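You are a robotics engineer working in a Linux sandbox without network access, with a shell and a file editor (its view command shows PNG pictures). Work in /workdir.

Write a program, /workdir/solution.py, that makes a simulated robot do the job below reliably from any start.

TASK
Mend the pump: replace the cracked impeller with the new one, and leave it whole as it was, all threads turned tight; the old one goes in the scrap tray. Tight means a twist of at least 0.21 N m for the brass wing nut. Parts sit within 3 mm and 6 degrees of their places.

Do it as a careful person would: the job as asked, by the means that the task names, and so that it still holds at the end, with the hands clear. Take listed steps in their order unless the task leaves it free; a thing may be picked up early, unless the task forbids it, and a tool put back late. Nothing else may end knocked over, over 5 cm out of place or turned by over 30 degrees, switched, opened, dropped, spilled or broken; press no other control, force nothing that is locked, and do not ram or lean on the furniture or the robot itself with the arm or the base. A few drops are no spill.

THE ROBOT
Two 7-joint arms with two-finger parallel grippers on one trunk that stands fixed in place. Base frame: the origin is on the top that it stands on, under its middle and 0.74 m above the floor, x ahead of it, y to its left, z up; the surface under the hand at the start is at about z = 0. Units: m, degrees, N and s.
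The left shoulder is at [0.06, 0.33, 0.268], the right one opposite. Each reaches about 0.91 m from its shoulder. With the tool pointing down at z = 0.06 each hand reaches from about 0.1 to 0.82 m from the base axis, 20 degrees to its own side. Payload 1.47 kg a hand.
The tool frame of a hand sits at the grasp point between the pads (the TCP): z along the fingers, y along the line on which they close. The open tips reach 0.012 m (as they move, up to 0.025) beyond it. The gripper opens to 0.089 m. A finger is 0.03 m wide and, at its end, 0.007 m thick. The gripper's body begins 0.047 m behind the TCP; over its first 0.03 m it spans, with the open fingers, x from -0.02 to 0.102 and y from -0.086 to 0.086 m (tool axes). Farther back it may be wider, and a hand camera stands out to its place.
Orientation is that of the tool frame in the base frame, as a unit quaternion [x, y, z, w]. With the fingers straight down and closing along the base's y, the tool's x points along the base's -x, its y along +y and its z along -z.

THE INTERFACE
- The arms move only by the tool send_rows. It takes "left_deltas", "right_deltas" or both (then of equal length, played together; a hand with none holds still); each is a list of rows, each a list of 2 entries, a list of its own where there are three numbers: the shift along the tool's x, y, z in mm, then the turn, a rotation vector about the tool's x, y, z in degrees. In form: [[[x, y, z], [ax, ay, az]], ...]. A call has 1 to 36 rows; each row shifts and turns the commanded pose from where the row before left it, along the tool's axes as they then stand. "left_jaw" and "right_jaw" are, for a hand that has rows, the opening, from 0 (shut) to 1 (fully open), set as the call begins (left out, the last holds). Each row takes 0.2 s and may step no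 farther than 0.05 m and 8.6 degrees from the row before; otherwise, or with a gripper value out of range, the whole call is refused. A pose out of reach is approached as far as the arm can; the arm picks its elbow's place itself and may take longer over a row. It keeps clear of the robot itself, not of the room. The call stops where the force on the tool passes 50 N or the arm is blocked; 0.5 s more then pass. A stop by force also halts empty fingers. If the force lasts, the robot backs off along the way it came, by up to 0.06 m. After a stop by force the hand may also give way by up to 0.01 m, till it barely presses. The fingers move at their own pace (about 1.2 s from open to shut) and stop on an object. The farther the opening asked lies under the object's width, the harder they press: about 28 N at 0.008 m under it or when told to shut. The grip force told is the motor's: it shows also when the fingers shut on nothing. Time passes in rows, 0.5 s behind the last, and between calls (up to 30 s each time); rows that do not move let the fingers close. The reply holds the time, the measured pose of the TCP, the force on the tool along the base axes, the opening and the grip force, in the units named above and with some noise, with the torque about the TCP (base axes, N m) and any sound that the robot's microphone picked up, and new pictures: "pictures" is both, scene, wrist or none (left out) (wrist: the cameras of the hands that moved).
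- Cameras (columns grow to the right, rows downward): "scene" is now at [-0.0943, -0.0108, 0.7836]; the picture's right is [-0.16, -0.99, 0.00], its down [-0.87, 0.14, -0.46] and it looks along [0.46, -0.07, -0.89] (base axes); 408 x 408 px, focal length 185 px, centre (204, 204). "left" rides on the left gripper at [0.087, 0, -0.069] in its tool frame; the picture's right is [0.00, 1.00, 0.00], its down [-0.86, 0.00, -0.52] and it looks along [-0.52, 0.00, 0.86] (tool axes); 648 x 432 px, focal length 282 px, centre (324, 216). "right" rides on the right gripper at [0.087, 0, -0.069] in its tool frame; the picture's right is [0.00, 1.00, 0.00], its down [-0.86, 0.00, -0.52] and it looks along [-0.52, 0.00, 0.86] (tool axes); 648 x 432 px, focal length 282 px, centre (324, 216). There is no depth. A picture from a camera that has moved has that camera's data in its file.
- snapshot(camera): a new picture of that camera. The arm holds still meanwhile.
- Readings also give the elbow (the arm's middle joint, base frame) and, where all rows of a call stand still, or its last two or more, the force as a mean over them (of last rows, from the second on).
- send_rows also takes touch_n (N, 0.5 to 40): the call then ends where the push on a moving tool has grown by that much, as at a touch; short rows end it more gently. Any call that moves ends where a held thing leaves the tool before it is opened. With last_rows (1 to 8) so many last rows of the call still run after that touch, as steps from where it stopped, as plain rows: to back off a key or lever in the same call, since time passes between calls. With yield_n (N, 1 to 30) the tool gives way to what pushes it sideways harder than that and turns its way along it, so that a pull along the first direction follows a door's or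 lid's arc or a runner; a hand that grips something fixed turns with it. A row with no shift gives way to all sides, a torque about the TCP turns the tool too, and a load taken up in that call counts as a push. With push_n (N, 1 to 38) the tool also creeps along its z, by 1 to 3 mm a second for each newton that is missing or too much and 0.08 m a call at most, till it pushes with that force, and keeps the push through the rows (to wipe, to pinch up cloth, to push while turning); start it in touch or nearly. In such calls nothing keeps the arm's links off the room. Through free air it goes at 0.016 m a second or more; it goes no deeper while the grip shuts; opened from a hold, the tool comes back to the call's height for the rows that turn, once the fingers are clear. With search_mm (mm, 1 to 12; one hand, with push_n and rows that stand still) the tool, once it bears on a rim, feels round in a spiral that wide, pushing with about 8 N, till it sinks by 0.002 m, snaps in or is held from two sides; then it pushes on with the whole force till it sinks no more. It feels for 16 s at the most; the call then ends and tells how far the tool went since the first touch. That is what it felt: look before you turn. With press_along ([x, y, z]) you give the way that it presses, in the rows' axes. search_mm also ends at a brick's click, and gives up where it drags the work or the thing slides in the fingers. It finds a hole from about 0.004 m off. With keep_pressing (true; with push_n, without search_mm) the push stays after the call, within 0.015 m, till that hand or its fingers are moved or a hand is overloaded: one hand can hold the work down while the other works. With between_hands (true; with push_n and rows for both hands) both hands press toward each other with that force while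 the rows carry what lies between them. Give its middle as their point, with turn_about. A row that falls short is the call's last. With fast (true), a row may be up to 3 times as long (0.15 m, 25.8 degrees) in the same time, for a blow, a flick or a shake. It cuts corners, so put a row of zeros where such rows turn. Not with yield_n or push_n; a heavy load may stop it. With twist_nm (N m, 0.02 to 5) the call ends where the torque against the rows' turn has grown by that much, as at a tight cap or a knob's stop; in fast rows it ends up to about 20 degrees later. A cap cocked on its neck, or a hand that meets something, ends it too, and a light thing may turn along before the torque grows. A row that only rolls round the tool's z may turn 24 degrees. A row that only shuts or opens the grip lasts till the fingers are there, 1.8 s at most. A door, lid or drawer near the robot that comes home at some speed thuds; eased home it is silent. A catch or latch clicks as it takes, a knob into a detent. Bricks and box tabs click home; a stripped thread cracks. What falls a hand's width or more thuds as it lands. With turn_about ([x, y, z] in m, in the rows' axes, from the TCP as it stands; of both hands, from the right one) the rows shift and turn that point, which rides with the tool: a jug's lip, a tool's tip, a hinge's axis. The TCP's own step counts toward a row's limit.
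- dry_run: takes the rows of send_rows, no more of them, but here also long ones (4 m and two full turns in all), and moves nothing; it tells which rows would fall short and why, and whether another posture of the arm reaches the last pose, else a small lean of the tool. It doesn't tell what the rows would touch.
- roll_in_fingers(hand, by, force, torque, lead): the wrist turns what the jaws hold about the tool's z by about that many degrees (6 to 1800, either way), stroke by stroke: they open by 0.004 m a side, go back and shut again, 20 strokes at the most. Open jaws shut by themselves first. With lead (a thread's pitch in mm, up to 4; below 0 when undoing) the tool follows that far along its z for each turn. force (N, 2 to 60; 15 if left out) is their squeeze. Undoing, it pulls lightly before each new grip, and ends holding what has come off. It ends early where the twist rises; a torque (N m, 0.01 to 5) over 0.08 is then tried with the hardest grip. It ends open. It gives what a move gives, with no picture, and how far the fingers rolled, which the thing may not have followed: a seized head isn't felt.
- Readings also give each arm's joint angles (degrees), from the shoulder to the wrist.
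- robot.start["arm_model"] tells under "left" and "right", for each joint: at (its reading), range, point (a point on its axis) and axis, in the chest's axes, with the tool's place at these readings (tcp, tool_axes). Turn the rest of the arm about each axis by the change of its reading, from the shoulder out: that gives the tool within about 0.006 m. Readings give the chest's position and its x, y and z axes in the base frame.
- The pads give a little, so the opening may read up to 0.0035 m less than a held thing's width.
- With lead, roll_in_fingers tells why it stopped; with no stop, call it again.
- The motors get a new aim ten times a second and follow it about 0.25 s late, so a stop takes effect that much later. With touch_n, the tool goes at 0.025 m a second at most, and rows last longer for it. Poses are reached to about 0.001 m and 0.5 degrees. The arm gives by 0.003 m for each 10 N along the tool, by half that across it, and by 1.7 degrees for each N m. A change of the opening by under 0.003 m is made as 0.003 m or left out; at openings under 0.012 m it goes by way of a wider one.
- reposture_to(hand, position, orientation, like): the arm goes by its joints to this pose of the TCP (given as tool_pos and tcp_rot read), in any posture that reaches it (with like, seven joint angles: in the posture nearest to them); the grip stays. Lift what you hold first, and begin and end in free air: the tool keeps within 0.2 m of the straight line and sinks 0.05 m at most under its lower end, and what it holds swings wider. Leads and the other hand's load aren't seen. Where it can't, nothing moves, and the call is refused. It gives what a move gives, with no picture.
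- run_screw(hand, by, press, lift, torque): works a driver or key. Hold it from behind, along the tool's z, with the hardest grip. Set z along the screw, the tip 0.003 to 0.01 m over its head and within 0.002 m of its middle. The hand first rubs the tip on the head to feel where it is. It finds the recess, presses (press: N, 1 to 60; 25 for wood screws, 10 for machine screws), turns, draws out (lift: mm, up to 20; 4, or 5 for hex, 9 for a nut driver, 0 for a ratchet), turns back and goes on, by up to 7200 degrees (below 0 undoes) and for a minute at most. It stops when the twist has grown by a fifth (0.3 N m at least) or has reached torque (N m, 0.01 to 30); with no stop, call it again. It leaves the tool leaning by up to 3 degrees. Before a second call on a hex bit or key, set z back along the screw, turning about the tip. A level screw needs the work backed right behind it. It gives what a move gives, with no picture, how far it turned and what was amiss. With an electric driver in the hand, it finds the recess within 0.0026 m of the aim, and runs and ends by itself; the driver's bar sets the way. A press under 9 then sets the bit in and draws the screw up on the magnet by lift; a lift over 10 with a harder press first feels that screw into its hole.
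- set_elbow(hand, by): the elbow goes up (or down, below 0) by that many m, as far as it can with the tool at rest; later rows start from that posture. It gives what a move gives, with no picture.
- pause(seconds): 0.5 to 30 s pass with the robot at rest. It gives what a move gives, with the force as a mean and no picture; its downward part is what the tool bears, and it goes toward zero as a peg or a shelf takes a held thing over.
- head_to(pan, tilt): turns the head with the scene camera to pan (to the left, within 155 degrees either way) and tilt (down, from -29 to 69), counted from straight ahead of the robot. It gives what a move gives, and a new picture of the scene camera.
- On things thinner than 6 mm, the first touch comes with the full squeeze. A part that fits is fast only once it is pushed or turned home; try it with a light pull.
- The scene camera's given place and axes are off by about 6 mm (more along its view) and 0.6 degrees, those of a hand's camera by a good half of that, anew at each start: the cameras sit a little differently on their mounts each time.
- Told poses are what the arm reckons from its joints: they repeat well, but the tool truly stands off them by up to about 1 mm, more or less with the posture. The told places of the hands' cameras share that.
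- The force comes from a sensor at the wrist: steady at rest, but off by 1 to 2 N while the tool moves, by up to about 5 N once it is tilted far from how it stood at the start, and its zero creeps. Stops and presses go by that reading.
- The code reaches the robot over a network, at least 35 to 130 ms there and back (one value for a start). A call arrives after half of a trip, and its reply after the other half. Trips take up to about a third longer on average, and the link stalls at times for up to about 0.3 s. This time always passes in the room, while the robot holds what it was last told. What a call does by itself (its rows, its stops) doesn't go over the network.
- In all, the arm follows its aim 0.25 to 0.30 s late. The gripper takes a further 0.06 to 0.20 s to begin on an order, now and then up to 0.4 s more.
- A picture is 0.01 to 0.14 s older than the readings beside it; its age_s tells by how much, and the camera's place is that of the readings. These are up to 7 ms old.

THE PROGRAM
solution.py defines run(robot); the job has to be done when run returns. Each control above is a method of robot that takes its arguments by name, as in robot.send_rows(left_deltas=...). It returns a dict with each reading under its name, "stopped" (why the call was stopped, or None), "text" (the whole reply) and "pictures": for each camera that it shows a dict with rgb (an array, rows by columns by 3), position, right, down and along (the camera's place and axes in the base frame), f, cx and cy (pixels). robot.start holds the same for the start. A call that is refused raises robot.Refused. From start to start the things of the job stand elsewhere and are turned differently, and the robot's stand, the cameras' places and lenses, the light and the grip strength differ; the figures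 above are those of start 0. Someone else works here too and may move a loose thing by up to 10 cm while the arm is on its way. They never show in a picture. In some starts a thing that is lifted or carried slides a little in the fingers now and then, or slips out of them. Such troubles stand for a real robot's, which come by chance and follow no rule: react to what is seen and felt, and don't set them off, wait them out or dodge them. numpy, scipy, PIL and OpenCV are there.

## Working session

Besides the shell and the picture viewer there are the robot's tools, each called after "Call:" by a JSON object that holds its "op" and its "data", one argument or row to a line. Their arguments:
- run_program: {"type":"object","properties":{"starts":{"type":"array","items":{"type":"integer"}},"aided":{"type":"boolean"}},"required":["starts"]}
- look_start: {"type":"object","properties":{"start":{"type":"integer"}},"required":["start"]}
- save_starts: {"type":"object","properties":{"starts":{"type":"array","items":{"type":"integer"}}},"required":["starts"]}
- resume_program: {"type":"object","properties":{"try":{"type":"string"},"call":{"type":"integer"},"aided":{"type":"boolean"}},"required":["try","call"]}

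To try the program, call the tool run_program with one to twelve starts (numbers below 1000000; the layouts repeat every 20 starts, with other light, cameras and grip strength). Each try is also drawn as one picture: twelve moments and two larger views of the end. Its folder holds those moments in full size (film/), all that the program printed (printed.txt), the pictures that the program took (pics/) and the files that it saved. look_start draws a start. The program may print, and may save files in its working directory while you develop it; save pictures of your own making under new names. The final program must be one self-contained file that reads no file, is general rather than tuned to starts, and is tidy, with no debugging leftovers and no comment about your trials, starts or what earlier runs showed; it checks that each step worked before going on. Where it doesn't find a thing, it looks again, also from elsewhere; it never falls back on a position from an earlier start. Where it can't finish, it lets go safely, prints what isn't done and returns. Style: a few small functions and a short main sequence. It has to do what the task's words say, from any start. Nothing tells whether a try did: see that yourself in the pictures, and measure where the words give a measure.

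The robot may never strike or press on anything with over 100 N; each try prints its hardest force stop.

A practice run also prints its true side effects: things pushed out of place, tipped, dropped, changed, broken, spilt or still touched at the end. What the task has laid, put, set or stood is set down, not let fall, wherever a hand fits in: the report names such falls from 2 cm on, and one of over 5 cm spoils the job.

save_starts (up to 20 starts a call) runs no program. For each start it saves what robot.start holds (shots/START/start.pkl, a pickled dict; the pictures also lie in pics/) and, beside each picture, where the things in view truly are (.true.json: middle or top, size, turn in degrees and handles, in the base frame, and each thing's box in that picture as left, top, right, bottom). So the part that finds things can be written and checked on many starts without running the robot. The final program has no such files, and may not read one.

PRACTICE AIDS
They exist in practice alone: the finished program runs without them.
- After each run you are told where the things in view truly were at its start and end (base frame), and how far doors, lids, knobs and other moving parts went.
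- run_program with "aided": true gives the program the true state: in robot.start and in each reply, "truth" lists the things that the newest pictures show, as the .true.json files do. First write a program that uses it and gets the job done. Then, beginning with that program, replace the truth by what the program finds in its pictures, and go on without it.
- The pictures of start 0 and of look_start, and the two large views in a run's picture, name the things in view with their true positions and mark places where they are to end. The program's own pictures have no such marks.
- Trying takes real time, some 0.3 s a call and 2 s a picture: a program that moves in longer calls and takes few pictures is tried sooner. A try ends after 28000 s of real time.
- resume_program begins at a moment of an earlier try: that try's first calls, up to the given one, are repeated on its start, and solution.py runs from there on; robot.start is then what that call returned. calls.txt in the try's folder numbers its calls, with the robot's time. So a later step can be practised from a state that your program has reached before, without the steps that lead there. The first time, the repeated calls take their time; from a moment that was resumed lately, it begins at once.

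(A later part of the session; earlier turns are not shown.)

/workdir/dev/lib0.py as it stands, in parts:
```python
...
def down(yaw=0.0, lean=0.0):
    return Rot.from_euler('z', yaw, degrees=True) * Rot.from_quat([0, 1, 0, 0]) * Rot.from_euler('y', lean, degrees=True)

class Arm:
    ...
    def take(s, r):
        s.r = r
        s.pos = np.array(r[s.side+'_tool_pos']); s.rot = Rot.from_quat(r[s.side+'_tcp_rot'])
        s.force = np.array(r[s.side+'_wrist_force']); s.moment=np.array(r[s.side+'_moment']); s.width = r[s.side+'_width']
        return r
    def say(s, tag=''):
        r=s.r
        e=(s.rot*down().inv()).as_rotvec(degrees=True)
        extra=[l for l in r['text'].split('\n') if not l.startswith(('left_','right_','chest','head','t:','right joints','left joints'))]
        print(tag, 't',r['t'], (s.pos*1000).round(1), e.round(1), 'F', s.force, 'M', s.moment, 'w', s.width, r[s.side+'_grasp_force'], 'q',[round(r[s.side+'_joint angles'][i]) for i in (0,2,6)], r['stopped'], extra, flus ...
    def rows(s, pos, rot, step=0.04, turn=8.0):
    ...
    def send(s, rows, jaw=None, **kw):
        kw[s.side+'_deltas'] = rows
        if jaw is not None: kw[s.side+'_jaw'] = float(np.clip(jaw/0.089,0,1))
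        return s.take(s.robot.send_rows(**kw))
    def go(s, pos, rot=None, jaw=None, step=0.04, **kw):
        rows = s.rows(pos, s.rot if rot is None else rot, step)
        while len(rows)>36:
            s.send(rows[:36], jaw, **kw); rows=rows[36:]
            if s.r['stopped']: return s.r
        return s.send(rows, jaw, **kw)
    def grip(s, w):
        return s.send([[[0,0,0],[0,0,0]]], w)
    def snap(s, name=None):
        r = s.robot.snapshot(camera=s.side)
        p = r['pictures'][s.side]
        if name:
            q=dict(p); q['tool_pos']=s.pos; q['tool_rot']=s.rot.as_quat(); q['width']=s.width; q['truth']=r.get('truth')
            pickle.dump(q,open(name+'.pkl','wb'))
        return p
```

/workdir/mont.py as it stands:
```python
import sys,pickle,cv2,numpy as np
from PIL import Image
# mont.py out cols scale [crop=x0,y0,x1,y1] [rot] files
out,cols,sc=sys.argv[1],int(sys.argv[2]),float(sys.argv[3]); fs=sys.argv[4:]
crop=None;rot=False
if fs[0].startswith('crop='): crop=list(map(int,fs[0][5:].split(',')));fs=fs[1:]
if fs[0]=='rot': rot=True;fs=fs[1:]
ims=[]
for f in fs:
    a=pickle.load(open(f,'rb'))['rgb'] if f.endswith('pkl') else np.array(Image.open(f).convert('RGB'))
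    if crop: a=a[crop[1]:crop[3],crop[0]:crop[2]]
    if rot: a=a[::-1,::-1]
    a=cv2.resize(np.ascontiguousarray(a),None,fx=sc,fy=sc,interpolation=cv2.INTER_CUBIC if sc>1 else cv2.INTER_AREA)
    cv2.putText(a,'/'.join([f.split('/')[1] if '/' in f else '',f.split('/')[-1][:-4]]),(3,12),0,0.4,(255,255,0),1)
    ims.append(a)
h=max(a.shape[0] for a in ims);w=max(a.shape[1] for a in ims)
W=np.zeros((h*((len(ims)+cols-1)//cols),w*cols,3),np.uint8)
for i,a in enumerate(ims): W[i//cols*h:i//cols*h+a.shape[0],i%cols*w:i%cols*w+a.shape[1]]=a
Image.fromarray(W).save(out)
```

View /workdir/a.png

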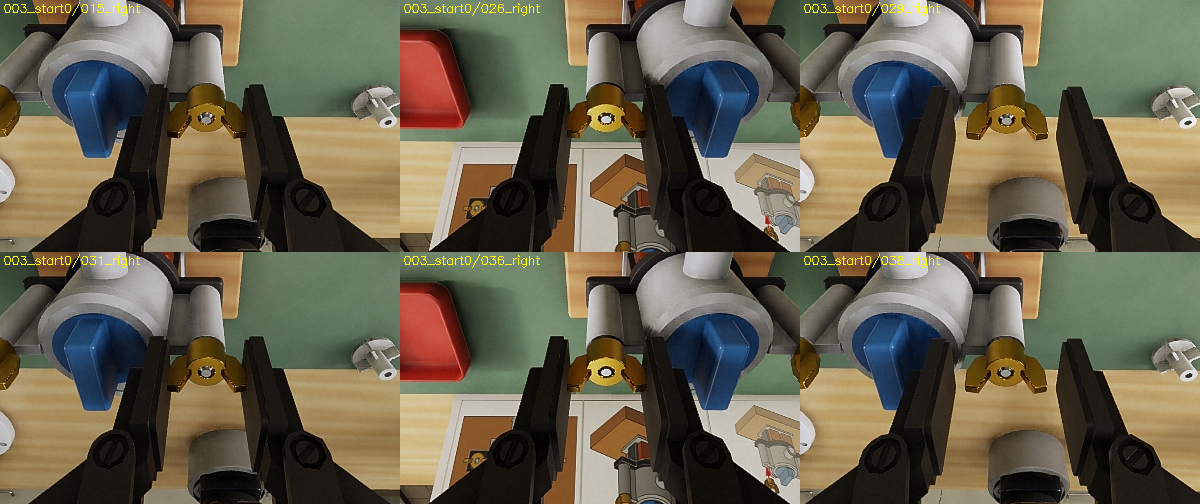

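```bash
cd /workdir; cat >> dev/lib0.py <<'E'
    def fine(s, pos, rot=None, jaw=None, step=0.04, log=False):
        rot = s.rot if rot is None else rot
        s.go(pos, rot, jaw, step)
        for i in range(5):
            e=np.linalg.norm(s.pos-pos); a=np.degrees((s.rot.inv()*rot).magnitude())
            if log: print('   err',((s.pos-pos)*1000).round(1),(rot.inv()*s.rot).as_rotvec(degrees=True).round(2))
            if e<0.00025 and a<0.25: break
            s.send(s.rows(pos,rot)+[Z])
def things(r,n):
    return [(t['name'],t['centre'],t['yaw'],t['tilt']) for t in r['truth'] if n in t['name'] and 'centre' in t]
E
cat > dev/e3.py <<'E'
def undo(R,N,tag):
    R.go(N+[0,0,0.03],down(-90),0.042); R.snap(tag+'a')
    R.fine(N,down(-90),step=0.01,log=True); R.say('down')
    for k in range(30):
        R.grip(0.005)
        if k==0: R.say('grip'); R.snap(tag+'b')
        n=4 if k==0 else 8
        R.send([[[0,0,-1.25/16],[0,0,-22.5]]]*n+[Z]*2); R.say('turn')
        R.send([[[0,0,-1.5],[0,0,0]]]+[Z]*2); R.say(' pull')
        if R.force[2]>-1:
            R.send([[[0,0,-1.5],[0,0,0]]]+[Z]*2); R.say(' pull2')
            if R.force[2]>-1: break
            R.send([[[0,0,1.5],[0,0,0]]])
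        R.send([[[0,0,1.5],[0,0,0]]])
        R.grip(0.042)
        R.send([[[0,0,0],[0,0,22.5]]]*8)
    R.snap(tag+'c'); R.send([Z],pictures='wrist'); print(k,things(R.r,'nut'))
    R.go(N+[0,0,0.04]); R.snap(tag+'d')
def put(R,p,rot,tag):
    R.go([p[0],p[1],R.pos[2]],rot)
    R.go(np.array(p)+[0,0,0.008]); R.snap(tag+'e')
    R.send([[[0,0,1],[0,0,0]]]*14,touch_n=2); R.say('touch')
    R.grip(0.045); R.go(R.pos+[0,0,0.04]); R.snap(tag+'f')
    R.go([p[0],p[1],0.2],pictures='wrist')
def run(robot):
    L=Arm(robot,'left'); R=Arm(robot,'right')
    L.go([0.35,0.42,0.33],down())
    R.go([0.295,0.033,0.25],down())
    undo(R,np.array([0.295,0.033,0.149]),'n1')
    put(R,[0.24,-0.05,0.039],down(),'n1')
    undo(R,np.array([0.295,0.127,0.149]),'n2')
    put(R,[0.31,-0.05,0.039],down(),'n2')
    print(things(R.r,'nut'))
E
cat dev/lib0.py dev/e3.py > solution.py
```

```text
(no output)
```

Call:
{"op": "run_program", "data": {
  "starts": [0],
  "aided": true
}}

```text
start 0: the program ran to its end; ended at 297 s after 195 calls; force stops 0; side effects: none; picture: runs/004_start0/film.png
truly, at the start (base frame, m): new impeller middle [0.189, -0.133, 0.023], turned 38.0 degrees; pump housing middle [0.295, 0.08, 0.106], turned -90.0 degrees; brass wing nut middle [0.295, 0.127, 0.129], turned -90.0 degrees; brass wing nut middle [0.295, 0.033, 0.129], turned -90.0 degrees; scrap tray top [0.37, -0.145, 0.013], turned -90.0 degrees; scrap tray middle [0.37, -0.145, 0.02], turned -90.0 degrees; drain pump leaflet middle [0.565, 0.08, 0.133], turned -90.0 degrees; pump motor middle [0.295, 0.08, 0.071], turned -90.0 degrees; green work board middle [0.315, 0.08, 0.005], turned -90.0 degrees
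truly, at the end (base frame, m): new impeller middle [0.189, -0.133, 0.023], turned 38.0 degrees; pump housing middle [0.295, 0.08, 0.106], turned -90.0 degrees; brass wing nut middle [0.31, -0.05, 0.02], turned -15.0 degrees; brass wing nut middle [0.241, -0.049, 0.02], turned -15.0 degrees; scrap tray top [0.37, -0.145, 0.013], turned -90.0 degrees; pump motor middle [0.295, 0.08, 0.071], turned -90.0 degrees; scrap tray middle [0.37, -0.145, 0.02], turned -90.0 degrees; green work board middle [0.315, 0.08, 0.005], turned -90.0 degrees; drain pump leaflet middle [0.565, 0.08, 0.133], turned -90.0 degrees; yellow t-shirt middle [0.274, 0.614, 0.032], its own corners (two of the hem, then the upper outer ends) [[0.185, 0.606, 0.002], [0.259, 0.619, 0.001], [0.318, 0.516, 0.001], [0.215, 0.69, 0.001]], the middle of its top edge [0.361, 0.591, 0.002], 22% lying open
.3] M [-0.02  0.01  0.04] w 0.0164 27.3 q [26, 40, -108] None []
 pull t 226.4 [294.9 127.  153.8] [0.2 0.1 0.1] F [ 1.2  2.3 -4.7] M [ 0.04 -0.03  0.04] w 0.0164 27.9 q [26, 40, -108] None []
turn t 235.5 [295.  127.  154.7] [0.1 0.1 0. ] F [0.5 0.1 0.1] M [0.   0.01 0.03] w 0.0164 27.3 q [28, 38, -109] None []
 pull t 236.6 [295.  126.9 154.7] [0.1 0.1 0. ] F [ 0.9  1.6 -5.4] M [ 0.02 -0.01  0.04] w 0.0164 27.8 q [28, 38, -109] None []
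turn t 245.2 [295.5 126.9 155.5] [0.2 0.3 0. ] F [0.4 0.  0. ] M [-0.01  0.01  0.01] w 0.0164 27.9 q [26, 39, -109] None []
 pull t 246.4 [295.5 126.9 155.5] [0.2 0.3 0. ] F [ 0.9  1.4 -5.4] M [ 0.03 -0.01  0.03] w 0.0164 27.9 q [26, 39, -109] None []
turn t 254.7 [294.6 126.8 156.4] [0.1 0.2 0. ] F [ 0.2 -0.1 -0.1] M [-0.03  0.05  0.01] w 0.0164 28.1 q [28, 38, -109] None []
 pull t 255.9 [294.6 126.8 156.4] [0.1 0.2 0. ] F [ 0.8  1.5 -5.5] M [0.02 0.02 0.02] w 0.0164 27.9 q [28, 38, -109] None []
turn t 264.4 [294.7 126.9 157.5] [0.2 0.3 0.2] F [ 0.  -0.2  0.1] M [-0.01  0.01  0.03] w 0.0164 27.8 q [26, 39, -109] None []
 pull t 265.6 [294.7 126.8 157.5] [0.2 0.3 0.2] F [ 0.4  0.7 -2.8] M [0.01 0.01 0.04] w 0.0164 28.3 q [26, 39, -109] None []
turn t 274.2 [294.8 126.7 158.1] [ 0.1  0.3 -0.1] F [0.  0.2 0. ] M [-0.04  0.01  0.04] w 0.0164 27.2 q [28, 37, -109] None []
 pull t 275.4 [294.7 126.7 158.1] [ 0.2  0.3 -0.2] F [ 0.7  1.6 -5.6] M [0.   0.01 0.04] w 0.0164 27.6 q [28, 37, -109] None []
turn t 284.0 [294.8 126.9 158.8] [ 0.3  0.1 -0.1] F [ 0.   0.1 -0.2] M [-0.03  0.02  0.01] w 0.0164 28.7 q [27, 39, -109] None []
 pull t 285.2 [295.1 126.8 160.7] [ 0.3  0.1 -0.2] F [-0.1 -0.1 -0.4] M [0.01 0.01 0.01] w 0.0164 27.6 q [27, 39, -109] None []
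 pull2 t 286.4 [294.9 126.7 161.6] [ 0.3  0.1 -0.2] F [-0.1 -0.2 -0.3] M [0.02 0.   0.01] w 0.0164 27.7 q [27, 39, -109] None []
12 [('brass wing nut', [0.295, 0.127, 0.139], -16.0, 1), ('brass wing nut', [0.241, -0.049, 0.02], -15.0, 0)]
touch t 293.1 [310.6 -49.6  42.5] [0.1 0.  0.3] F [0.  0.2 0.2] M [-0.02  0.04  0.01] w 0.0164 28.3 q [16, 32, -128] stopped in row 6 (right hand): the force on the tool changed by as much as was asked; the commanded pose now lies on the row's line, as far along as the tool got ["stopped in row 6 (right hand): the force on the tool changed by as much as was asked; the commanded pose now lies on the row's line, as far along as the tool got"]
[('brass wing nut', [0.31, -0.05, 0.02], -15.0, 0), ('brass wing nut', [0.241, -0.049, 0.02], -15.0, 0)]
```

```bash
cd /workdir; D=$(ls -d runs/*|tail -1); echo $D; head -22 $D/printed.txt; tail -2 $D/calls.txt; python3 mont.py a.png 3 2 crop=204,180,444,380 $D/n1?.pkl
```

```text
runs/004_start0
   err [ 0.  -0.6 -0.3] [-0.24 -0.08 -0.16]
   err [0.  0.2 0.8] [-0.24 -0.08 -0.16]
   err [-0.3  0.7 -0.4] [0.16 0.49 0.32]
   err [ 0.5 -0.5  0.5] [ 0.32  0.   -0.16]
   err [-0.8 -0.3 -0.8] [-0.24 -0.08 -0.16]
down t 13.7 [295.7  33.3 149.3] [  0.1  -0.3 -90.3] F [0.  0.1 0. ] M [-0.02  0.01 -0.01] w 0.0416 0.1 q [72, -15, -32] None []
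grip t 15.3 [295.2  33.3 149.2] [  0.1  -0.3 -90.3] F [-2.2  0.1  0.2] M [0.02 0.08 0.04] w 0.0168 28.0 q [72, -15, -32] None []
turn t 17.2 [294.4  33.  149.4] [-0.2  0.1 -0.3] F [-2.4  0.7 -0.1] M [-0.06  0.05 -0.02] w 0.0164 27.9 q [70, -13, -122] None []
 pull t 18.4 [294.4  33.  149.4] [-0.2  0.2 -0.3] F [-1.9  2.  -2.5] M [ 0.    0.05 -0.03] w 0.0164 28.0 q [70, -13, -122] None []
turn t 27.0 [294.8  33.  150.6] [0.  0.1 0.2] F [-2.5  0.6  0.4] M [-0.05  0.06 -0.03] w 0.0164 28.3 q [60, -3, -123] None []
 pull t 28.2 [294.8  33.  150.6] [0.  0.1 0.2] F [-1.9  1.5 -1.6] M [-0.04  0.05 -0.02] w 0.0164 27.6 q [60, -3, -123] None []
turn t 36.7 [294.7  33.1 150.7] [ 0.   0.2 -0.1] F [-2.3  0.7  0. ] M [-0.02  0.03  0.01] w 0.0164 28.4 q [53, 4, -123] None []
 pull t 37.9 [294.7  33.1 150.8] [-0.1  0.2 -0.1] F [-1.8  1.7 -2.3] M [-0.02  0.05 -0.01] w 0.0164 28.3 q [53, 4, -123] None []
turn t 46.2 [295.1  32.9 151.3] [0.  0.1 0.1] F [-2.4  0.6 -0.2] M [-0.01  0.02  0.  ] w 0.0164 27.8 q [47, 10, -123] None []
 pull t 47.4 [295.1  32.9 151.3] [0.  0.2 0. ] F [-1.9  1.6 -2.8] M [-0.02  0.02  0.01] w 0.0164 28.1 q [47, 10, -123] None []
turn t 55.9 [295.2  32.9 152.4] [-0.1  0.1  0.1] F [-2.3  0.3 -0.2] M [-0.01  0.06 -0.02] w 0.0164 27.8 q [43, 14, -123] None []
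 pull t 57.1 [295.3  32.9 152.4] [-0.1  0.1  0. ] F [-1.9  1.5 -2.4] M [-0.02  0.07  0.  ] w 0.0164 28.2 q [43, 14, -123] None []
turn t 66.2 [295.5  33.  153.2] [ 0.  -0.1 -0.1] F [ 0.9  1.4 -2.6] M [ 0.   -0.01  0.04] w 0.0164 28.0 q [40, 17, -123] None []
 pull t 67.4 [295.4  33.  153.2] [ 0.  -0.1 -0.1] F [ 1.1  1.7 -5.9] M [ 0.01 -0.01  0.03] w 0.0164 28.0 q [40, 17, -123] None []
turn t 76.3 [295.1  33.1 154.1] [ 0.1 -0.2 -0.3] F [ 0.  -0.3  0.1] M [-0.02  0.    0.04] w 0.0164 28.0 q [38, 19, -123] None []
 pull t 77.5 [295.1  33.1 154.1] [ 0.1 -0.2 -0.3] F [ 1.2  1.3 -5.5] M [0.02 0.   0.04] w 0.0164 27.3 q [38, 19, -123] None []
turn t 88.0 [295.3  32.9 154.8] [ 0.1 -0.2 -0.3] F [ 1.1  1.4 -2.5] M [-0.01  0.02  0.04] w 0.0164 27.7 q [36, 20, -123] None []
194 295.3 s snapshot
195 296.5 s send_rows
```

View /workdir/a.png

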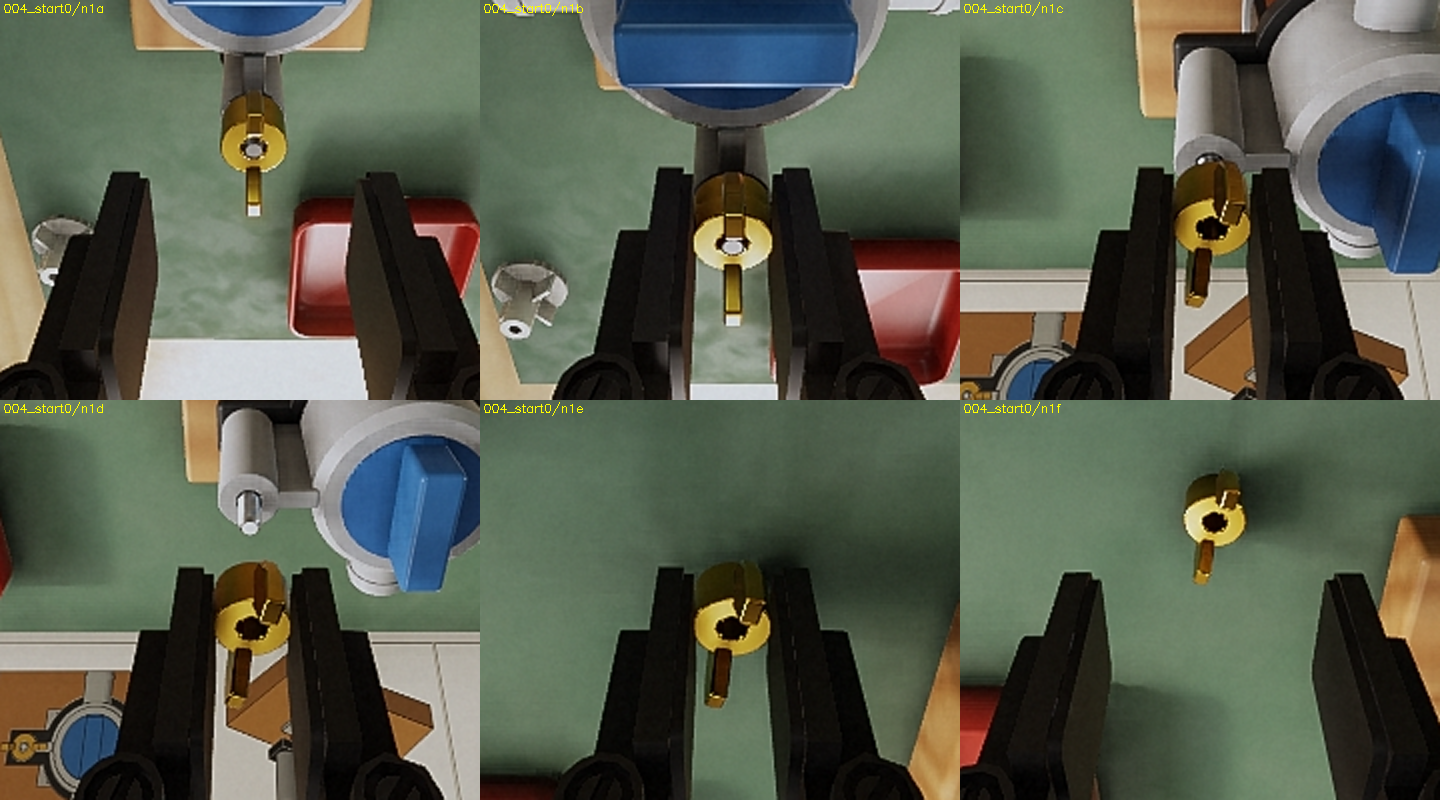

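```bash
cd /workdir; cat > dev/e4.py <<'E'
def run(robot):
    R=Arm(robot,'right')
    print(robot.dry_run(right_deltas=[Z]))
    R.go([0.295,0.08,0.2],down())
    p0=R.pos.copy(); c=np.zeros(3); r0=R.rot
    rng=np.random.default_rng(0)
    for k,s in enumerate([0,0,0.3,0.3,0.3,0.3,1,1,1,1,5,5,5,20,20,20]):
        d=rng.normal(size=3); d*=s/np.linalg.norm(d)
        if s==20: d[2]=-abs(d[2])
        c+=r0.apply(d)
        R.send([[d.tolist(),[0,0,0]]]); a=((R.pos-p0)*1000-c).round(1)
        R.send([Z]); b=((R.pos-p0)*1000-c).round(1)
        R.take(robot.pause(seconds=2)); print(s,a,b,((R.pos-p0)*1000-c).round(1),(r0.inv()*R.rot).as_rotvec(degrees=True).round(1))
    R.go([0.295,0.08,0.2],down(),0.04); R.snap('ha')
    R.go([0.295,0.08,0.150],down(),step=0.01); R.say(); R.snap('hb')
    R.grip(0.0); R.say('grip'); R.snap('hc')
    for i in range(4):
        R.send([[[0,0,-2],[0,0,0]]]*8+[Z]*2); R.say('lift')
    R.snap('hd')
    R.go([0.295,0.08,0.235]); R.snap('he')
    R.go([0.295,0.24,0.235])
    R.go([0.295,0.24,0.095],step=0.02); R.say(); R.snap('hf')
    R.send([[[0,0,1],[0,0,0]]]*18,touch_n=3); R.say('touch')
    R.grip(0.04); R.go(R.pos+[0,0,0.04]); R.snap('hg')
    R.go([0.295,0.24,0.2],down())
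    R.go([0.295,0.08,0.2],down(),0.035); R.snap('oa'); R.send([Z],pictures='wrist'); print(R.r['truth'])
    R.go([0.295,0.08,0.15],down(),0.035); R.snap('ob')
E
cat dev/lib0.py dev/e4.py > solution.py
```

```text
(no output)
```

Call:
{"op": "resume_program", "data": {
  "try": "004_start0",
  "call": 195,
  "aided": true
}}

```text
start 0: the program ran to its end; ended at 396 s after 76 calls; force stops 0; side effects: none; picture: runs/005_start0/film.png
truly, at the start (base frame, m): new impeller middle [0.189, -0.133, 0.023], turned 38.0 degrees; pump housing middle [0.295, 0.08, 0.106], turned -90.0 degrees; brass wing nut middle [0.295, 0.127, 0.129], turned -90.0 degrees; brass wing nut middle [0.295, 0.033, 0.129], turned -90.0 degrees; scrap tray top [0.37, -0.145, 0.013], turned -90.0 degrees; scrap tray middle [0.37, -0.145, 0.02], turned -90.0 degrees; drain pump leaflet middle [0.565, 0.08, 0.133], turned -90.0 degrees; pump motor middle [0.295, 0.08, 0.071], turned -90.0 degrees; green work board middle [0.315, 0.08, 0.005], turned -90.0 degrees
truly, at the end (base frame, m): new impeller middle [0.189, -0.133, 0.023], turned 38.0 degrees; pump housing middle [0.294, 0.24, 0.04], turned -90.0 degrees; brass wing nut middle [0.31, -0.05, 0.02], turned -15.0 degrees; brass wing nut middle [0.241, -0.049, 0.02], turned -15.0 degrees; cracked impeller middle [0.295, 0.08, 0.092], turned -90.0 degrees; scrap tray top [0.37, -0.145, 0.013], turned -90.0 degrees; pump motor middle [0.295, 0.08, 0.071], turned -90.0 degrees; green work board middle [0.315, 0.08, 0.005], turned -90.0 degrees; drain pump leaflet middle [0.565, 0.08, 0.133], turned -90.0 degrees; scrap tray middle [0.37, -0.145, 0.02], turned -90.0 degrees; yellow t-shirt middle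 [0.274, 0.614, 0.032], its own corners (two of the hem, then the upper outer ends) [[0.185, 0.606, 0.002], [0.259, 0.619, 0.001], [0.318, 0.516, 0.001], [0.215, 0.69, 0.001]], the middle of its top edge [0.361, 0.591, 0.002], 22% lying open
  0. ] F [ 0.1  0.  -1. ] M [-0.01  0.04  0.  ] w 0.012 28.0 q [22, 39, -118] None []
lift t 379.6 [295.7  79.8 214.3] [0.2 0.  0. ] F [ 0.1  0.1 -1.2] M [-0.03  0.04  0.  ] w 0.012 28.3 q [22, 39, -119] None []
 t 385.1 [295.1 239.3  95.1] [0.2 0.  0. ] F [ 0.2  0.  -0.9] M [-0.02  0.06  0.01] w 0.012 28.0 q [41, 35, -97] None []
touch t 388.5 [295.2 239.9  84. ] [0.2 0.  0. ] F [-0.1  0.1  0.4] M [-0.01 -0.02  0.02] w 0.012 28.1 q [41, 34, -97] stopped in row 14 (right hand): the force on the tool changed by as much as was asked; the commanded pose now lies on the row's line, as far along as the tool got ["stopped in row 14 (right hand): the force on the tool changed by as much as was asked; the commanded pose now lies on the row's line, as far along as the tool got"]
[{'name': 'new impeller', 'centre': [0.189, -0.133, 0.023], 'size': [0.04, 0.04, 0.028], 'yaw': 38.0, 'tilt': 0, 'foot_top_z': [0.009, 0.037]}, {'name': 'pump housing', 'centre': [0.294, 0.24, 0.04], 'size': [0.112, 0.1, 0.062], 'yaw': -90.0, 'tilt': 0, 'foot_top_z': [0.009, 0.071]}, {'name': 'brass wing nut', 'centre': [0.31, -0.05, 0.02], 'size': [0.032, 0.017, 0.021], 'yaw': -15.0, 'tilt': 0, 'foot_top_z': [0.009, 0.03]}, {'name': 'brass wing nut', 'centre': [0.241, -0.049, 0.02], 'size': [0.032, 0.017, 0.021], 'yaw': -15.0, 'tilt': 0, 'foot_top_z': [0.009, 0.03]}, {'name': 'cracked impeller', 'centre': [0.295, 0.08, 0.092], 'size': [0.04, 0.04, 0.028], 'yaw': -90.0, 'tilt': 0, 'foot_top_z': [0.078, 0.106]}, {'name': 'scrap tray', 'top': [0.37, -0.145, 0.013], 'size':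 [0.094, 0.094], 'yaw': -90.0}, {'name': 'pump motor', 'centre': [0.295, 0.08, 0.071], 'size': [0.15, 0.1, 0.123], 'yaw': -90.0, 'tilt': 0, 'foot_top_z': [0.009, 0.132]}, {'name': 'green work board', 'centre': [0.315, 0.08, 0.005], 'size': [0.62, 0.3, 0.009], 'yaw': -90.0, 'tilt': 0, 'foot_top_z': [0.0, 0.009]}, {'name': 'drain pump leaflet', 'centre': [0.565, 0.08, 0.133], 'size': [0.42, 0.193, 0.265], 'yaw': -90.0, 'tilt': 0, 'foot_top_z': [0.0, 0.265]}, {'name': 'scrap tray', 'centre': [0.37, -0.145, 0.02], 'size': [0.1, 0.1, 0.022], 'yaw': -90.0, 'tilt': 0, 'foot_top_z': [0.009, 0.031]}, {'name': 'yellow t-shirt', 'centre': [0.274, 0.614, 0.032], 'corners': [[0.199, 0.713, 0.004], [0.167, 0.616, 0.011], [0.317, 0.497, 0.01], [0.383, 0.591, 0.002]], 'top_z': 0.111, 'own_corners': [[0.185, 0.606, 0.002], [0.259, 0.619, 0.001], [0.318, 0.516, 0.001], [0.215, 0.69, 0.001]], 'lies_open': 0.22, 'neck': [0.361, 0.591, 0.002]}]
```

```bash
cd /workdir; D=$(ls -d runs/*|tail -1); echo $D; head -22 $D/printed.txt | cut -c1-600; tail -2 $D/calls.txt; python3 mont.py a.png 3 1.4 crop=144,130,504,410 $D/h?.pkl $D/o?.pkl
```

```text
runs/005_start0
{'stopped': None, 'text': 'every row is in reach', 'every row is in reach': '', 'truth': [{'name': 'new impeller', 'centre': [0.189, -0.133, 0.023], 'size': [0.04, 0.04, 0.028], 'yaw': 38.0, 'tilt': 0, 'foot_top_z': [0.009, 0.037]}, {'name': 'pump housing', 'centre': [0.295, 0.08, 0.106], 'size': [0.112, 0.1, 0.062], 'yaw': -90.0, 'tilt': 0, 'foot_top_z': [0.075, 0.137]}, {'name': 'brass wing nut', 'centre': [0.31, -0.05, 0.02], 'size': [0.032, 0.017, 0.021], 'yaw': -15.0, 'tilt': 0, 'foot_top_z': [0.009, 0.03]}, {'name': 'brass wing nut', 'centre': [0.241, -0.049, 0.02], 'size': [0.032, 0.017
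0 [-0.1  0.  -0.1] [ 0.   0.  -0.1] [ 0.   0.  -0.1] [0. 0. 0.]
0 [ 0.   0.  -0.1] [ 0.   0.  -0.1] [ 0.   0.  -0.1] [0. 0. 0.]
0.3 [ 0.2 -0.2 -0.2] [ 0.2 -0.2 -0.2] [ 0.2 -0.2 -0.2] [0. 0. 0.]
0.3 [-0.  -0.  -0.2] [-0.  -0.  -0.2] [-0.  -0.  -0.2] [0. 0. 0.]
0.3 [ 0.4 -0.  -0.9] [ 0.3 -0.  -0.8] [ 0.4 -0.  -0.8] [0. 0. 0.]
0.3 [ 0.1  0.2 -0.8] [ 0.1  0.3 -0.8] [ 0.2  0.2 -0.8] [0. 0. 0.]
1 [-0.5  0.2 -1.1] [-0.3  0.2 -1.1] [-0.3  0.2 -1.1] [0. 0. 0.]
1 [ 0.6 -0.2 -0.6] [ 0.4 -0.2 -0.7] [ 0.4 -0.2 -0.7] [0. 0. 0.]
1 [ 0.1 -0.1 -0.5] [ 0.2 -0.1 -0.5] [ 0.2 -0.1 -0.5] [0. 0. 0.]
1 [ 0.4  0.3 -0.2] [ 0.3  0.4 -0.2] [ 0.3  0.4 -0.2] [0. 0. 0.]
5 [ 0.2 -0.4 -0.9] [-0.1 -0.4 -0.9] [-0.1 -0.3 -0.9] [0. 0. 0.]
5 [-0.6  0.2 -0.8] [-0.3 -0.  -0.8] [-0.3 -0.  -0.8] [0. 0. 0.]
5 [ 0.3  0.1 -0.7] [-0.   0.3 -0.7] [-0.   0.3 -0.7] [0. 0. 0.]
20 [-0.2 -0.3 -1.2] [-0.3  0.  -1.1] [-0.3 -0.1 -1.1] [-0.   0.   0.1]
20 [ 0.  -0.3  0.1] [-0.1 -0.1 -0. ] [-0.1 -0.2 -0. ] [0. 0. 0.]
20 [-0.5 -0.1 -0.9] [-0.3 -0.2 -0.8] [-0.3 -0.2 -0.8] [-0.   0.   0.1]
 t 367.5 [295.6  80.4 149.6] [0.2 0.  0. ] F [ 0.1  0.  -0.1] M [-0.01  0.04  0.01] w 0.0396 0.2 q [22, 39, -115] None []
grip t 369.2 [295.6  80.5 150.1] [0.2 0.  0. ] F [0.2 0.4 0. ] M [-0.05  0.03  0.01] w 0.012 27.7 q [22, 39, -116] None []
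lift t 371.9 [295.6  80.5 166.2] [0.2 0.  0. ] F [ 0.   0.  -1.1] M [-0.02  0.03  0.01] w 0.012 28.1 q [22, 39, -117] None []
lift t 374.4 [295.4  80.7 182.5] [0.2 0.1 0. ] F [-0.1 -0.3 -0.9] M [-0.03  0.04  0.01] w 0.012 28.2 q [22, 39, -118] None []
lift t 377.0 [295.4  80.5 198.2] [0.2 0.  0. ] F [ 0.1  0.  -1. ] M [-0.01  0.04  0.  ] w 0.012 28.0 q [22, 39, -118] None []
270 396.4 s send_rows
271 396.4 s snapshot
```

View /workdir/a.png

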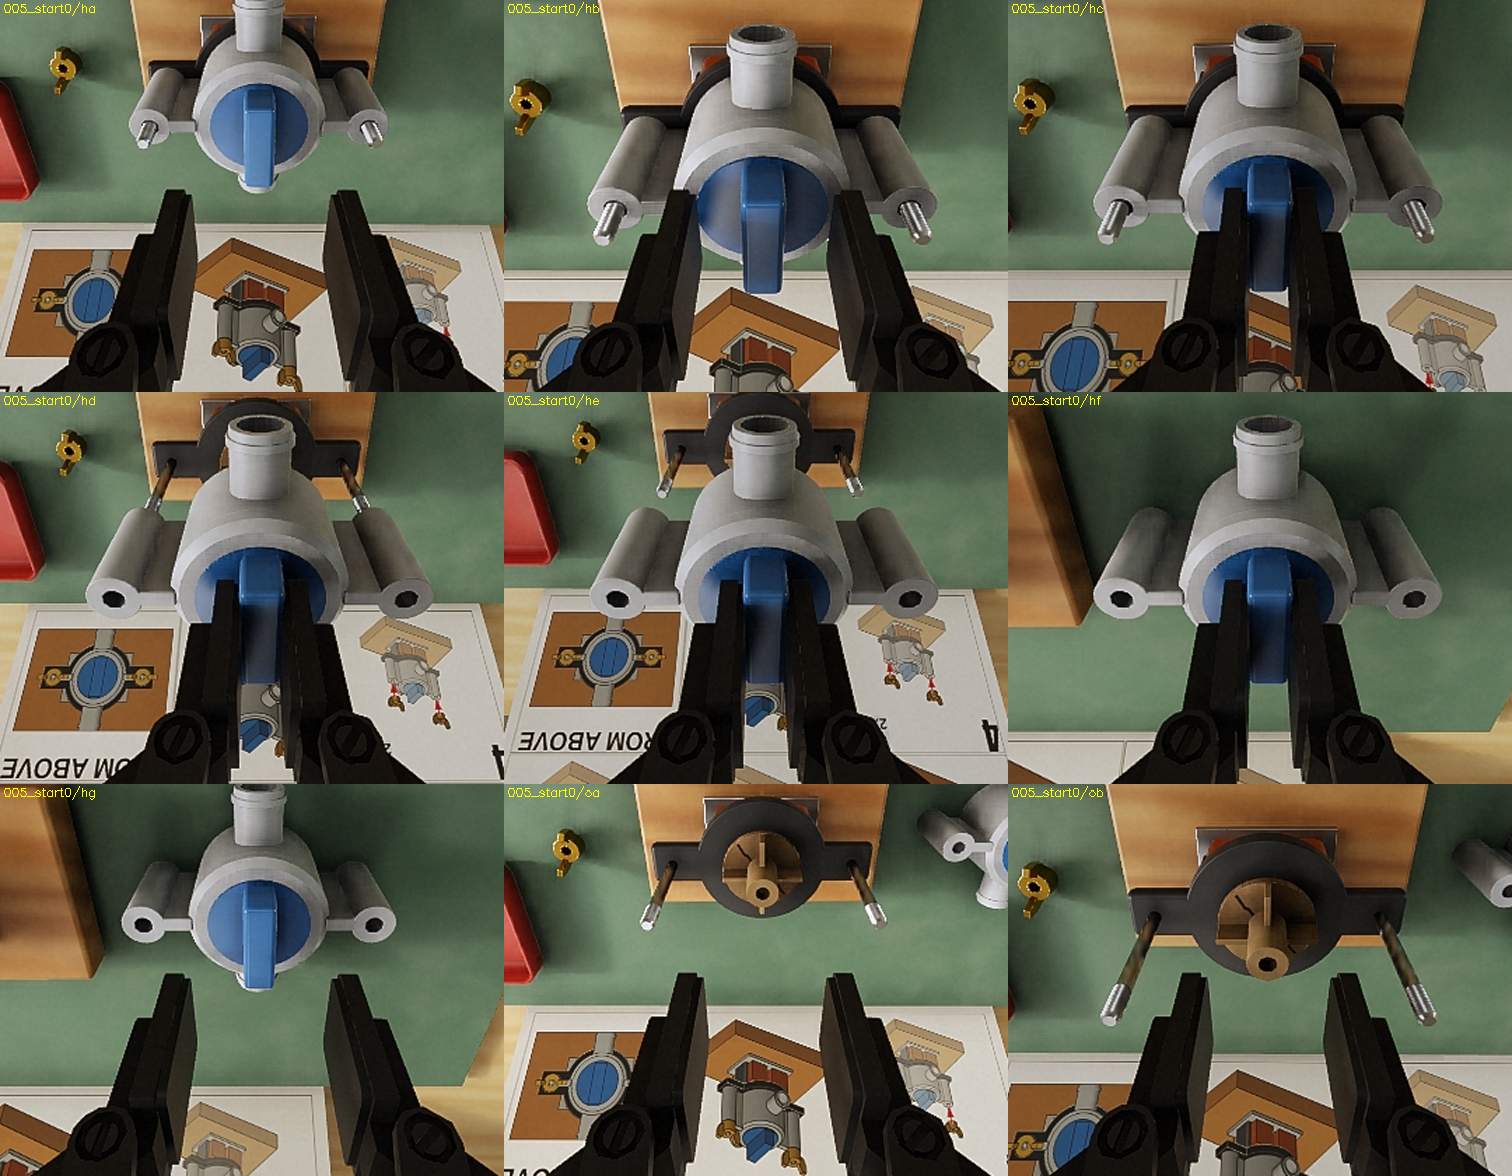

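```bash
cd /workdir; sed -i "s/, r\['stopped'\], extra/, [x[:230] for x in extra]/" dev/lib0.py; cat > dev/e5.py <<'E'
def run(robot):
    R=Arm(robot,'right')
    R.go([0.295,0.08,0.121],down(),0.03,step=0.01); R.say(); R.snap('oc')
    R.grip(0); R.say('grip'); R.snap('od')
    for i in range(8):
        R.send([[[0,0,-1],[0,0,0]]]*3+[Z]*2); R.say('lift')
    R.go([0.295,0.08,0.2]); R.snap('oe')
    R.go([0.37,-0.145,0.2]); R.go([0.37,-0.145,0.066]); R.snap('of')
    R.send([[[0,0,1],[0,0,0]]]*18,touch_n=3); R.say('touch')
    R.grip(0.03); R.go(R.pos+[0,0,0.06]); R.snap('og')
    R.go([0.37,-0.145,0.2]);R.go([0.295,0.08,0.2]); R.go([0.295,0.08,0.14],down()); R.snap('oh')
    R.go([0.295,0.08,0.2]); R.go([0.189,-0.133,0.2]); R.go([0.189,-0.133,0.08],down()); R.snap('ia')
    R.go([0.189,-0.133,0.052],down(),step=0.01);R.grip(0); R.say('grip'); R.snap('ib')
    R.go([0.189,-0.133,0.2]); R.go([0.295,0.08,0.2]); R.go([0.295,0.08,0.15],down()); R.say(); R.snap('ic')
    R.send([[[0,0,1],[0,0,0]]]*36,touch_n=3); R.say('touch')
    R.send([Z]*10,push_n=10,search_mm=3,pictures='wrist'); R.say('search'); print(things(R.r,'impel')); R.snap('id')
    R.grip(0.03); R.go([0.295,0.08,0.15]); R.snap('ie'); R.go([0.295,0.08,0.2],pictures='wrist');print(things(R.r,'impel'))
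    R.go([0.294,0.24,0.2],down()); R.go([0.294,0.24,0.11],down()); R.go([0.2945,0.24,0.084],down(),step=0.01); R.grip(0); R.say('grip')
    R.go([0.295,0.24,0.235]); R.go([0.295,0.08,0.235]); R.go([0.295,0.08,0.212],down()); R.say(); R.snap('ha')
    R.send([[[0,0,2],[0,0,0]]]*36,touch_n=4,pictures='wrist'); R.say('touch'); print(things(R.r,'hous')); R.snap('hb')
E
cat dev/lib0.py dev/e5.py > solution.py
```

```text
(no output)
```

Call:
{"op": "resume_program", "data": {
  "try": "005_start0",
  "call": 270,
  "aided": true
}}

```text
start 0: the program ran to its end; ended at 482 s after 53 calls; force stops 0; side effects: pump housing is still touched; picture: runs/006_start0/film.png
truly, at the start (base frame, m): new impeller middle [0.189, -0.133, 0.023], turned 38.0 degrees; pump housing middle [0.295, 0.08, 0.106], turned -90.0 degrees; brass wing nut middle [0.295, 0.127, 0.129], turned -90.0 degrees; brass wing nut middle [0.295, 0.033, 0.129], turned -90.0 degrees; scrap tray top [0.37, -0.145, 0.013], turned -90.0 degrees; scrap tray middle [0.37, -0.145, 0.02], turned -90.0 degrees; drain pump leaflet middle [0.565, 0.08, 0.133], turned -90.0 degrees; pump motor middle [0.295, 0.08, 0.071], turned -90.0 degrees; green work board middle [0.315, 0.08, 0.005], turned -90.0 degrees
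truly, at the end (base frame, m): pump housing middle [0.295, 0.08, 0.12], turned -90.0 degrees; brass wing nut middle [0.311, -0.05, 0.02], turned -15.0 degrees; brass wing nut middle [0.241, -0.049, 0.02], turned -15.0 degrees; cracked impeller middle [0.371, -0.146, 0.027], turned -90.0 degrees; scrap tray top [0.37, -0.145, 0.013], turned -90.0 degrees; pump motor middle [0.295, 0.08, 0.071], turned -90.0 degrees; green work board middle [0.315, 0.08, 0.005], turned -90.0 degrees; drain pump leaflet middle [0.565, 0.08, 0.133], turned -90.0 degrees; scrap tray middle [0.37, -0.145, 0.02], turned -90.0 degrees; yellow t-shirt middle [0.274, 0.614, 0.032], its own corners (two of the hem, then the upper outer ends) [[0.185, 0.606, 0.002], [0.259, 0.619, 0.001], [0.318, 0.516, 0.001], [0.215, 0.69, 0.001]], the middle of its top edge [0.361, 0.591, 0.002], 22% lying open
[ -0.2   0.6 -10.8] M [0.   0.03 0.01] w 0.0148 27.7 q [20, 41, -113] []
lift t 405.4 [294.2  79.5 129.6] [-0.1  0.1 -0.1] F [ -0.1   0.4 -10.3] M [-0.02  0.02  0.01] w 0.0148 27.8 q [20, 42, -113] []
lift t 407.0 [294.   79.7 132.3] [-0.3  0.2 -0.1] F [ -0.1  -1.8 -10.4] M [-0.09  0.06  0.01] w 0.0148 28.2 q [20, 42, -113] []
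lift t 408.6 [294.2  79.7 135.5] [-0.1  0.3  0. ] F [ -2.2   0.7 -10.3] M [0.03 0.12 0.01] w 0.0148 28.0 q [20, 42, -114] []
lift t 410.2 [294.4  80.  141.6] [-0.1  0.2 -0.1] F [-1.   0.1 -2.3] M [-0.03  0.1   0.  ] w 0.0148 28.1 q [19, 42, -114] []
lift t 412.6 [293.6  79.3 143.6] [-0.1  0.1 -0.1] F [0.1 0.1 0. ] M [-0.03  0.05  0.02] w 0.0148 27.8 q [19, 42, -114] []
touch t 422.4 [ 370.1 -146.2   55.5] [0. 0. 0.] F [0.2 0.  0.6] M [-0.01  0.06  0.02] w 0.0148 27.5 q [8, 22, -150] ["stopped in row 13 (right hand): the force on the tool changed by as much as was asked; the commanded pose now lies on the row's line, as far along as the tool got"]
grip t 435.5 [ 189.  -133.7   51.3] [-0.1 -0.5  0. ] F [ 0.1 -0.1  0.2] M [-0.02  0.02  0.02] w 0.0148 27.8 q [32, 34, -142] []
 t 441.3 [295.2  80.  149.8] [-0.1  0.3  0. ] F [-0.1  0.   0.1] M [-0.01  0.01  0.02] w 0.0148 27.9 q [20, 41, -115] []
touch t 443.9 [295.4  79.9 142.3] [-0.1  0.3  0. ] F [0.3 0.3 0.4] M [-0.03  0.05  0.02] w 0.0148 27.8 q [21, 40, -115] ["stopped in row 10 (right hand): the force on the tool changed by as much as was asked; the commanded pose now lies on the row's line, as far along as the tool got"]
search t 461.0 [296.1  80.3 137.5] [ 0.1 -0.5 -1.1] F [1.7 0.  8. ] M [-0.01 -0.02  0.05] w 0.0148 28.2 q [21, 40, -112] ['the right tool went since the first touch: [0.0005, 0.0002, -0.0039]']
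[('new impeller', [0.296, 0.08, 0.11], 42.0, 3), ('cracked impeller', [0.371, -0.146, 0.027], -90.0, 0)]
[('new impeller', [0.296, 0.08, 0.11], 42.0, 3), ('cracked impeller', [0.371, -0.146, 0.027], -90.0, 0)]
grip t 470.7 [295.1 239.8  83.5] [ 0.   0.1 -0.2] F [0.2 0.2 0.4] M [0.03 0.08 0.02] w 0.012 28.3 q [41, 35, -96] []
 t 476.1 [294.4  79.6 211.7] [ 0.1 -0.1 -0.1] F [ 0.   0.  -0.9] M [-0.01  0.02  0.03] w 0.012 27.8 q [18, 43, -118] []
touch t 482.1 [295.   79.9 163.1] [ 0.1 -0.1 -0.1] F [-0.3 -0.2  0.3] M [-0.03  0.05  0.03] w 0.012 27.5 q [18, 43, -116] ["stopped in row 27 (right hand): the force on the tool changed by as much as was asked; the commanded pose now lies on the row's line, as far along as the tool got"]
[('pump housing', [0.294, 0.08, 0.12], -90.0, 0)]
```

```bash
cd /workdir; D=$(ls -d runs/*|tail -1); echo $D; head -6 $D/printed.txt | cut -c1-600; tail -2 $D/calls.txt; python3 mont.py a.png 4 1.5 crop=174,150,474,390 $D/o?.pkl $D/i?.pkl $D/hb.pkl
```

```text
runs/006_start0
 t 397.5 [294.   80.1 120.4] [-0.2  0.1 -0.1] F [-0.1 -0.2 -0.1] M [0.01 0.01 0.02] w 0.03 0.1 q [20, 41, -112] []
grip t 399.0 [294.   79.9 120.5] [-0.2  0.1 -0.1] F [-0.2 -1.3  0.1] M [-0.01  0.03  0.01] w 0.0148 27.7 q [20, 41, -112] []
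lift t 400.7 [294.   79.8 120.6] [-0.1  0.2  0. ] F [-0.8  2.4 -7.6] M [0.04 0.01 0.02] w 0.0148 27.6 q [20, 41, -112] []
lift t 402.3 [294.2  79.5 123.6] [-0.3  0.3 -0.1] F [ -1.6  -0.3 -10.6] M [-0.05  0.11  0.01] w 0.0148 28.3 q [20, 41, -112] []
lift t 403.9 [294.3  79.3 126.4] [-0.1  0.1 -0.1] F [ -0.2   0.6 -10.8] M [0.   0.03 0.01] w 0.0148 27.7 q [20, 41, -113] []
lift t 405.4 [294.2  79.5 129.6] [-0.1  0.1 -0.1] F [ -0.1   0.4 -10.3] M [-0.02  0.02  0.01] w 0.0148 27.8 q [20, 42, -113] []
322 482.1 s send_rows
323 482.2 s snapshot
```

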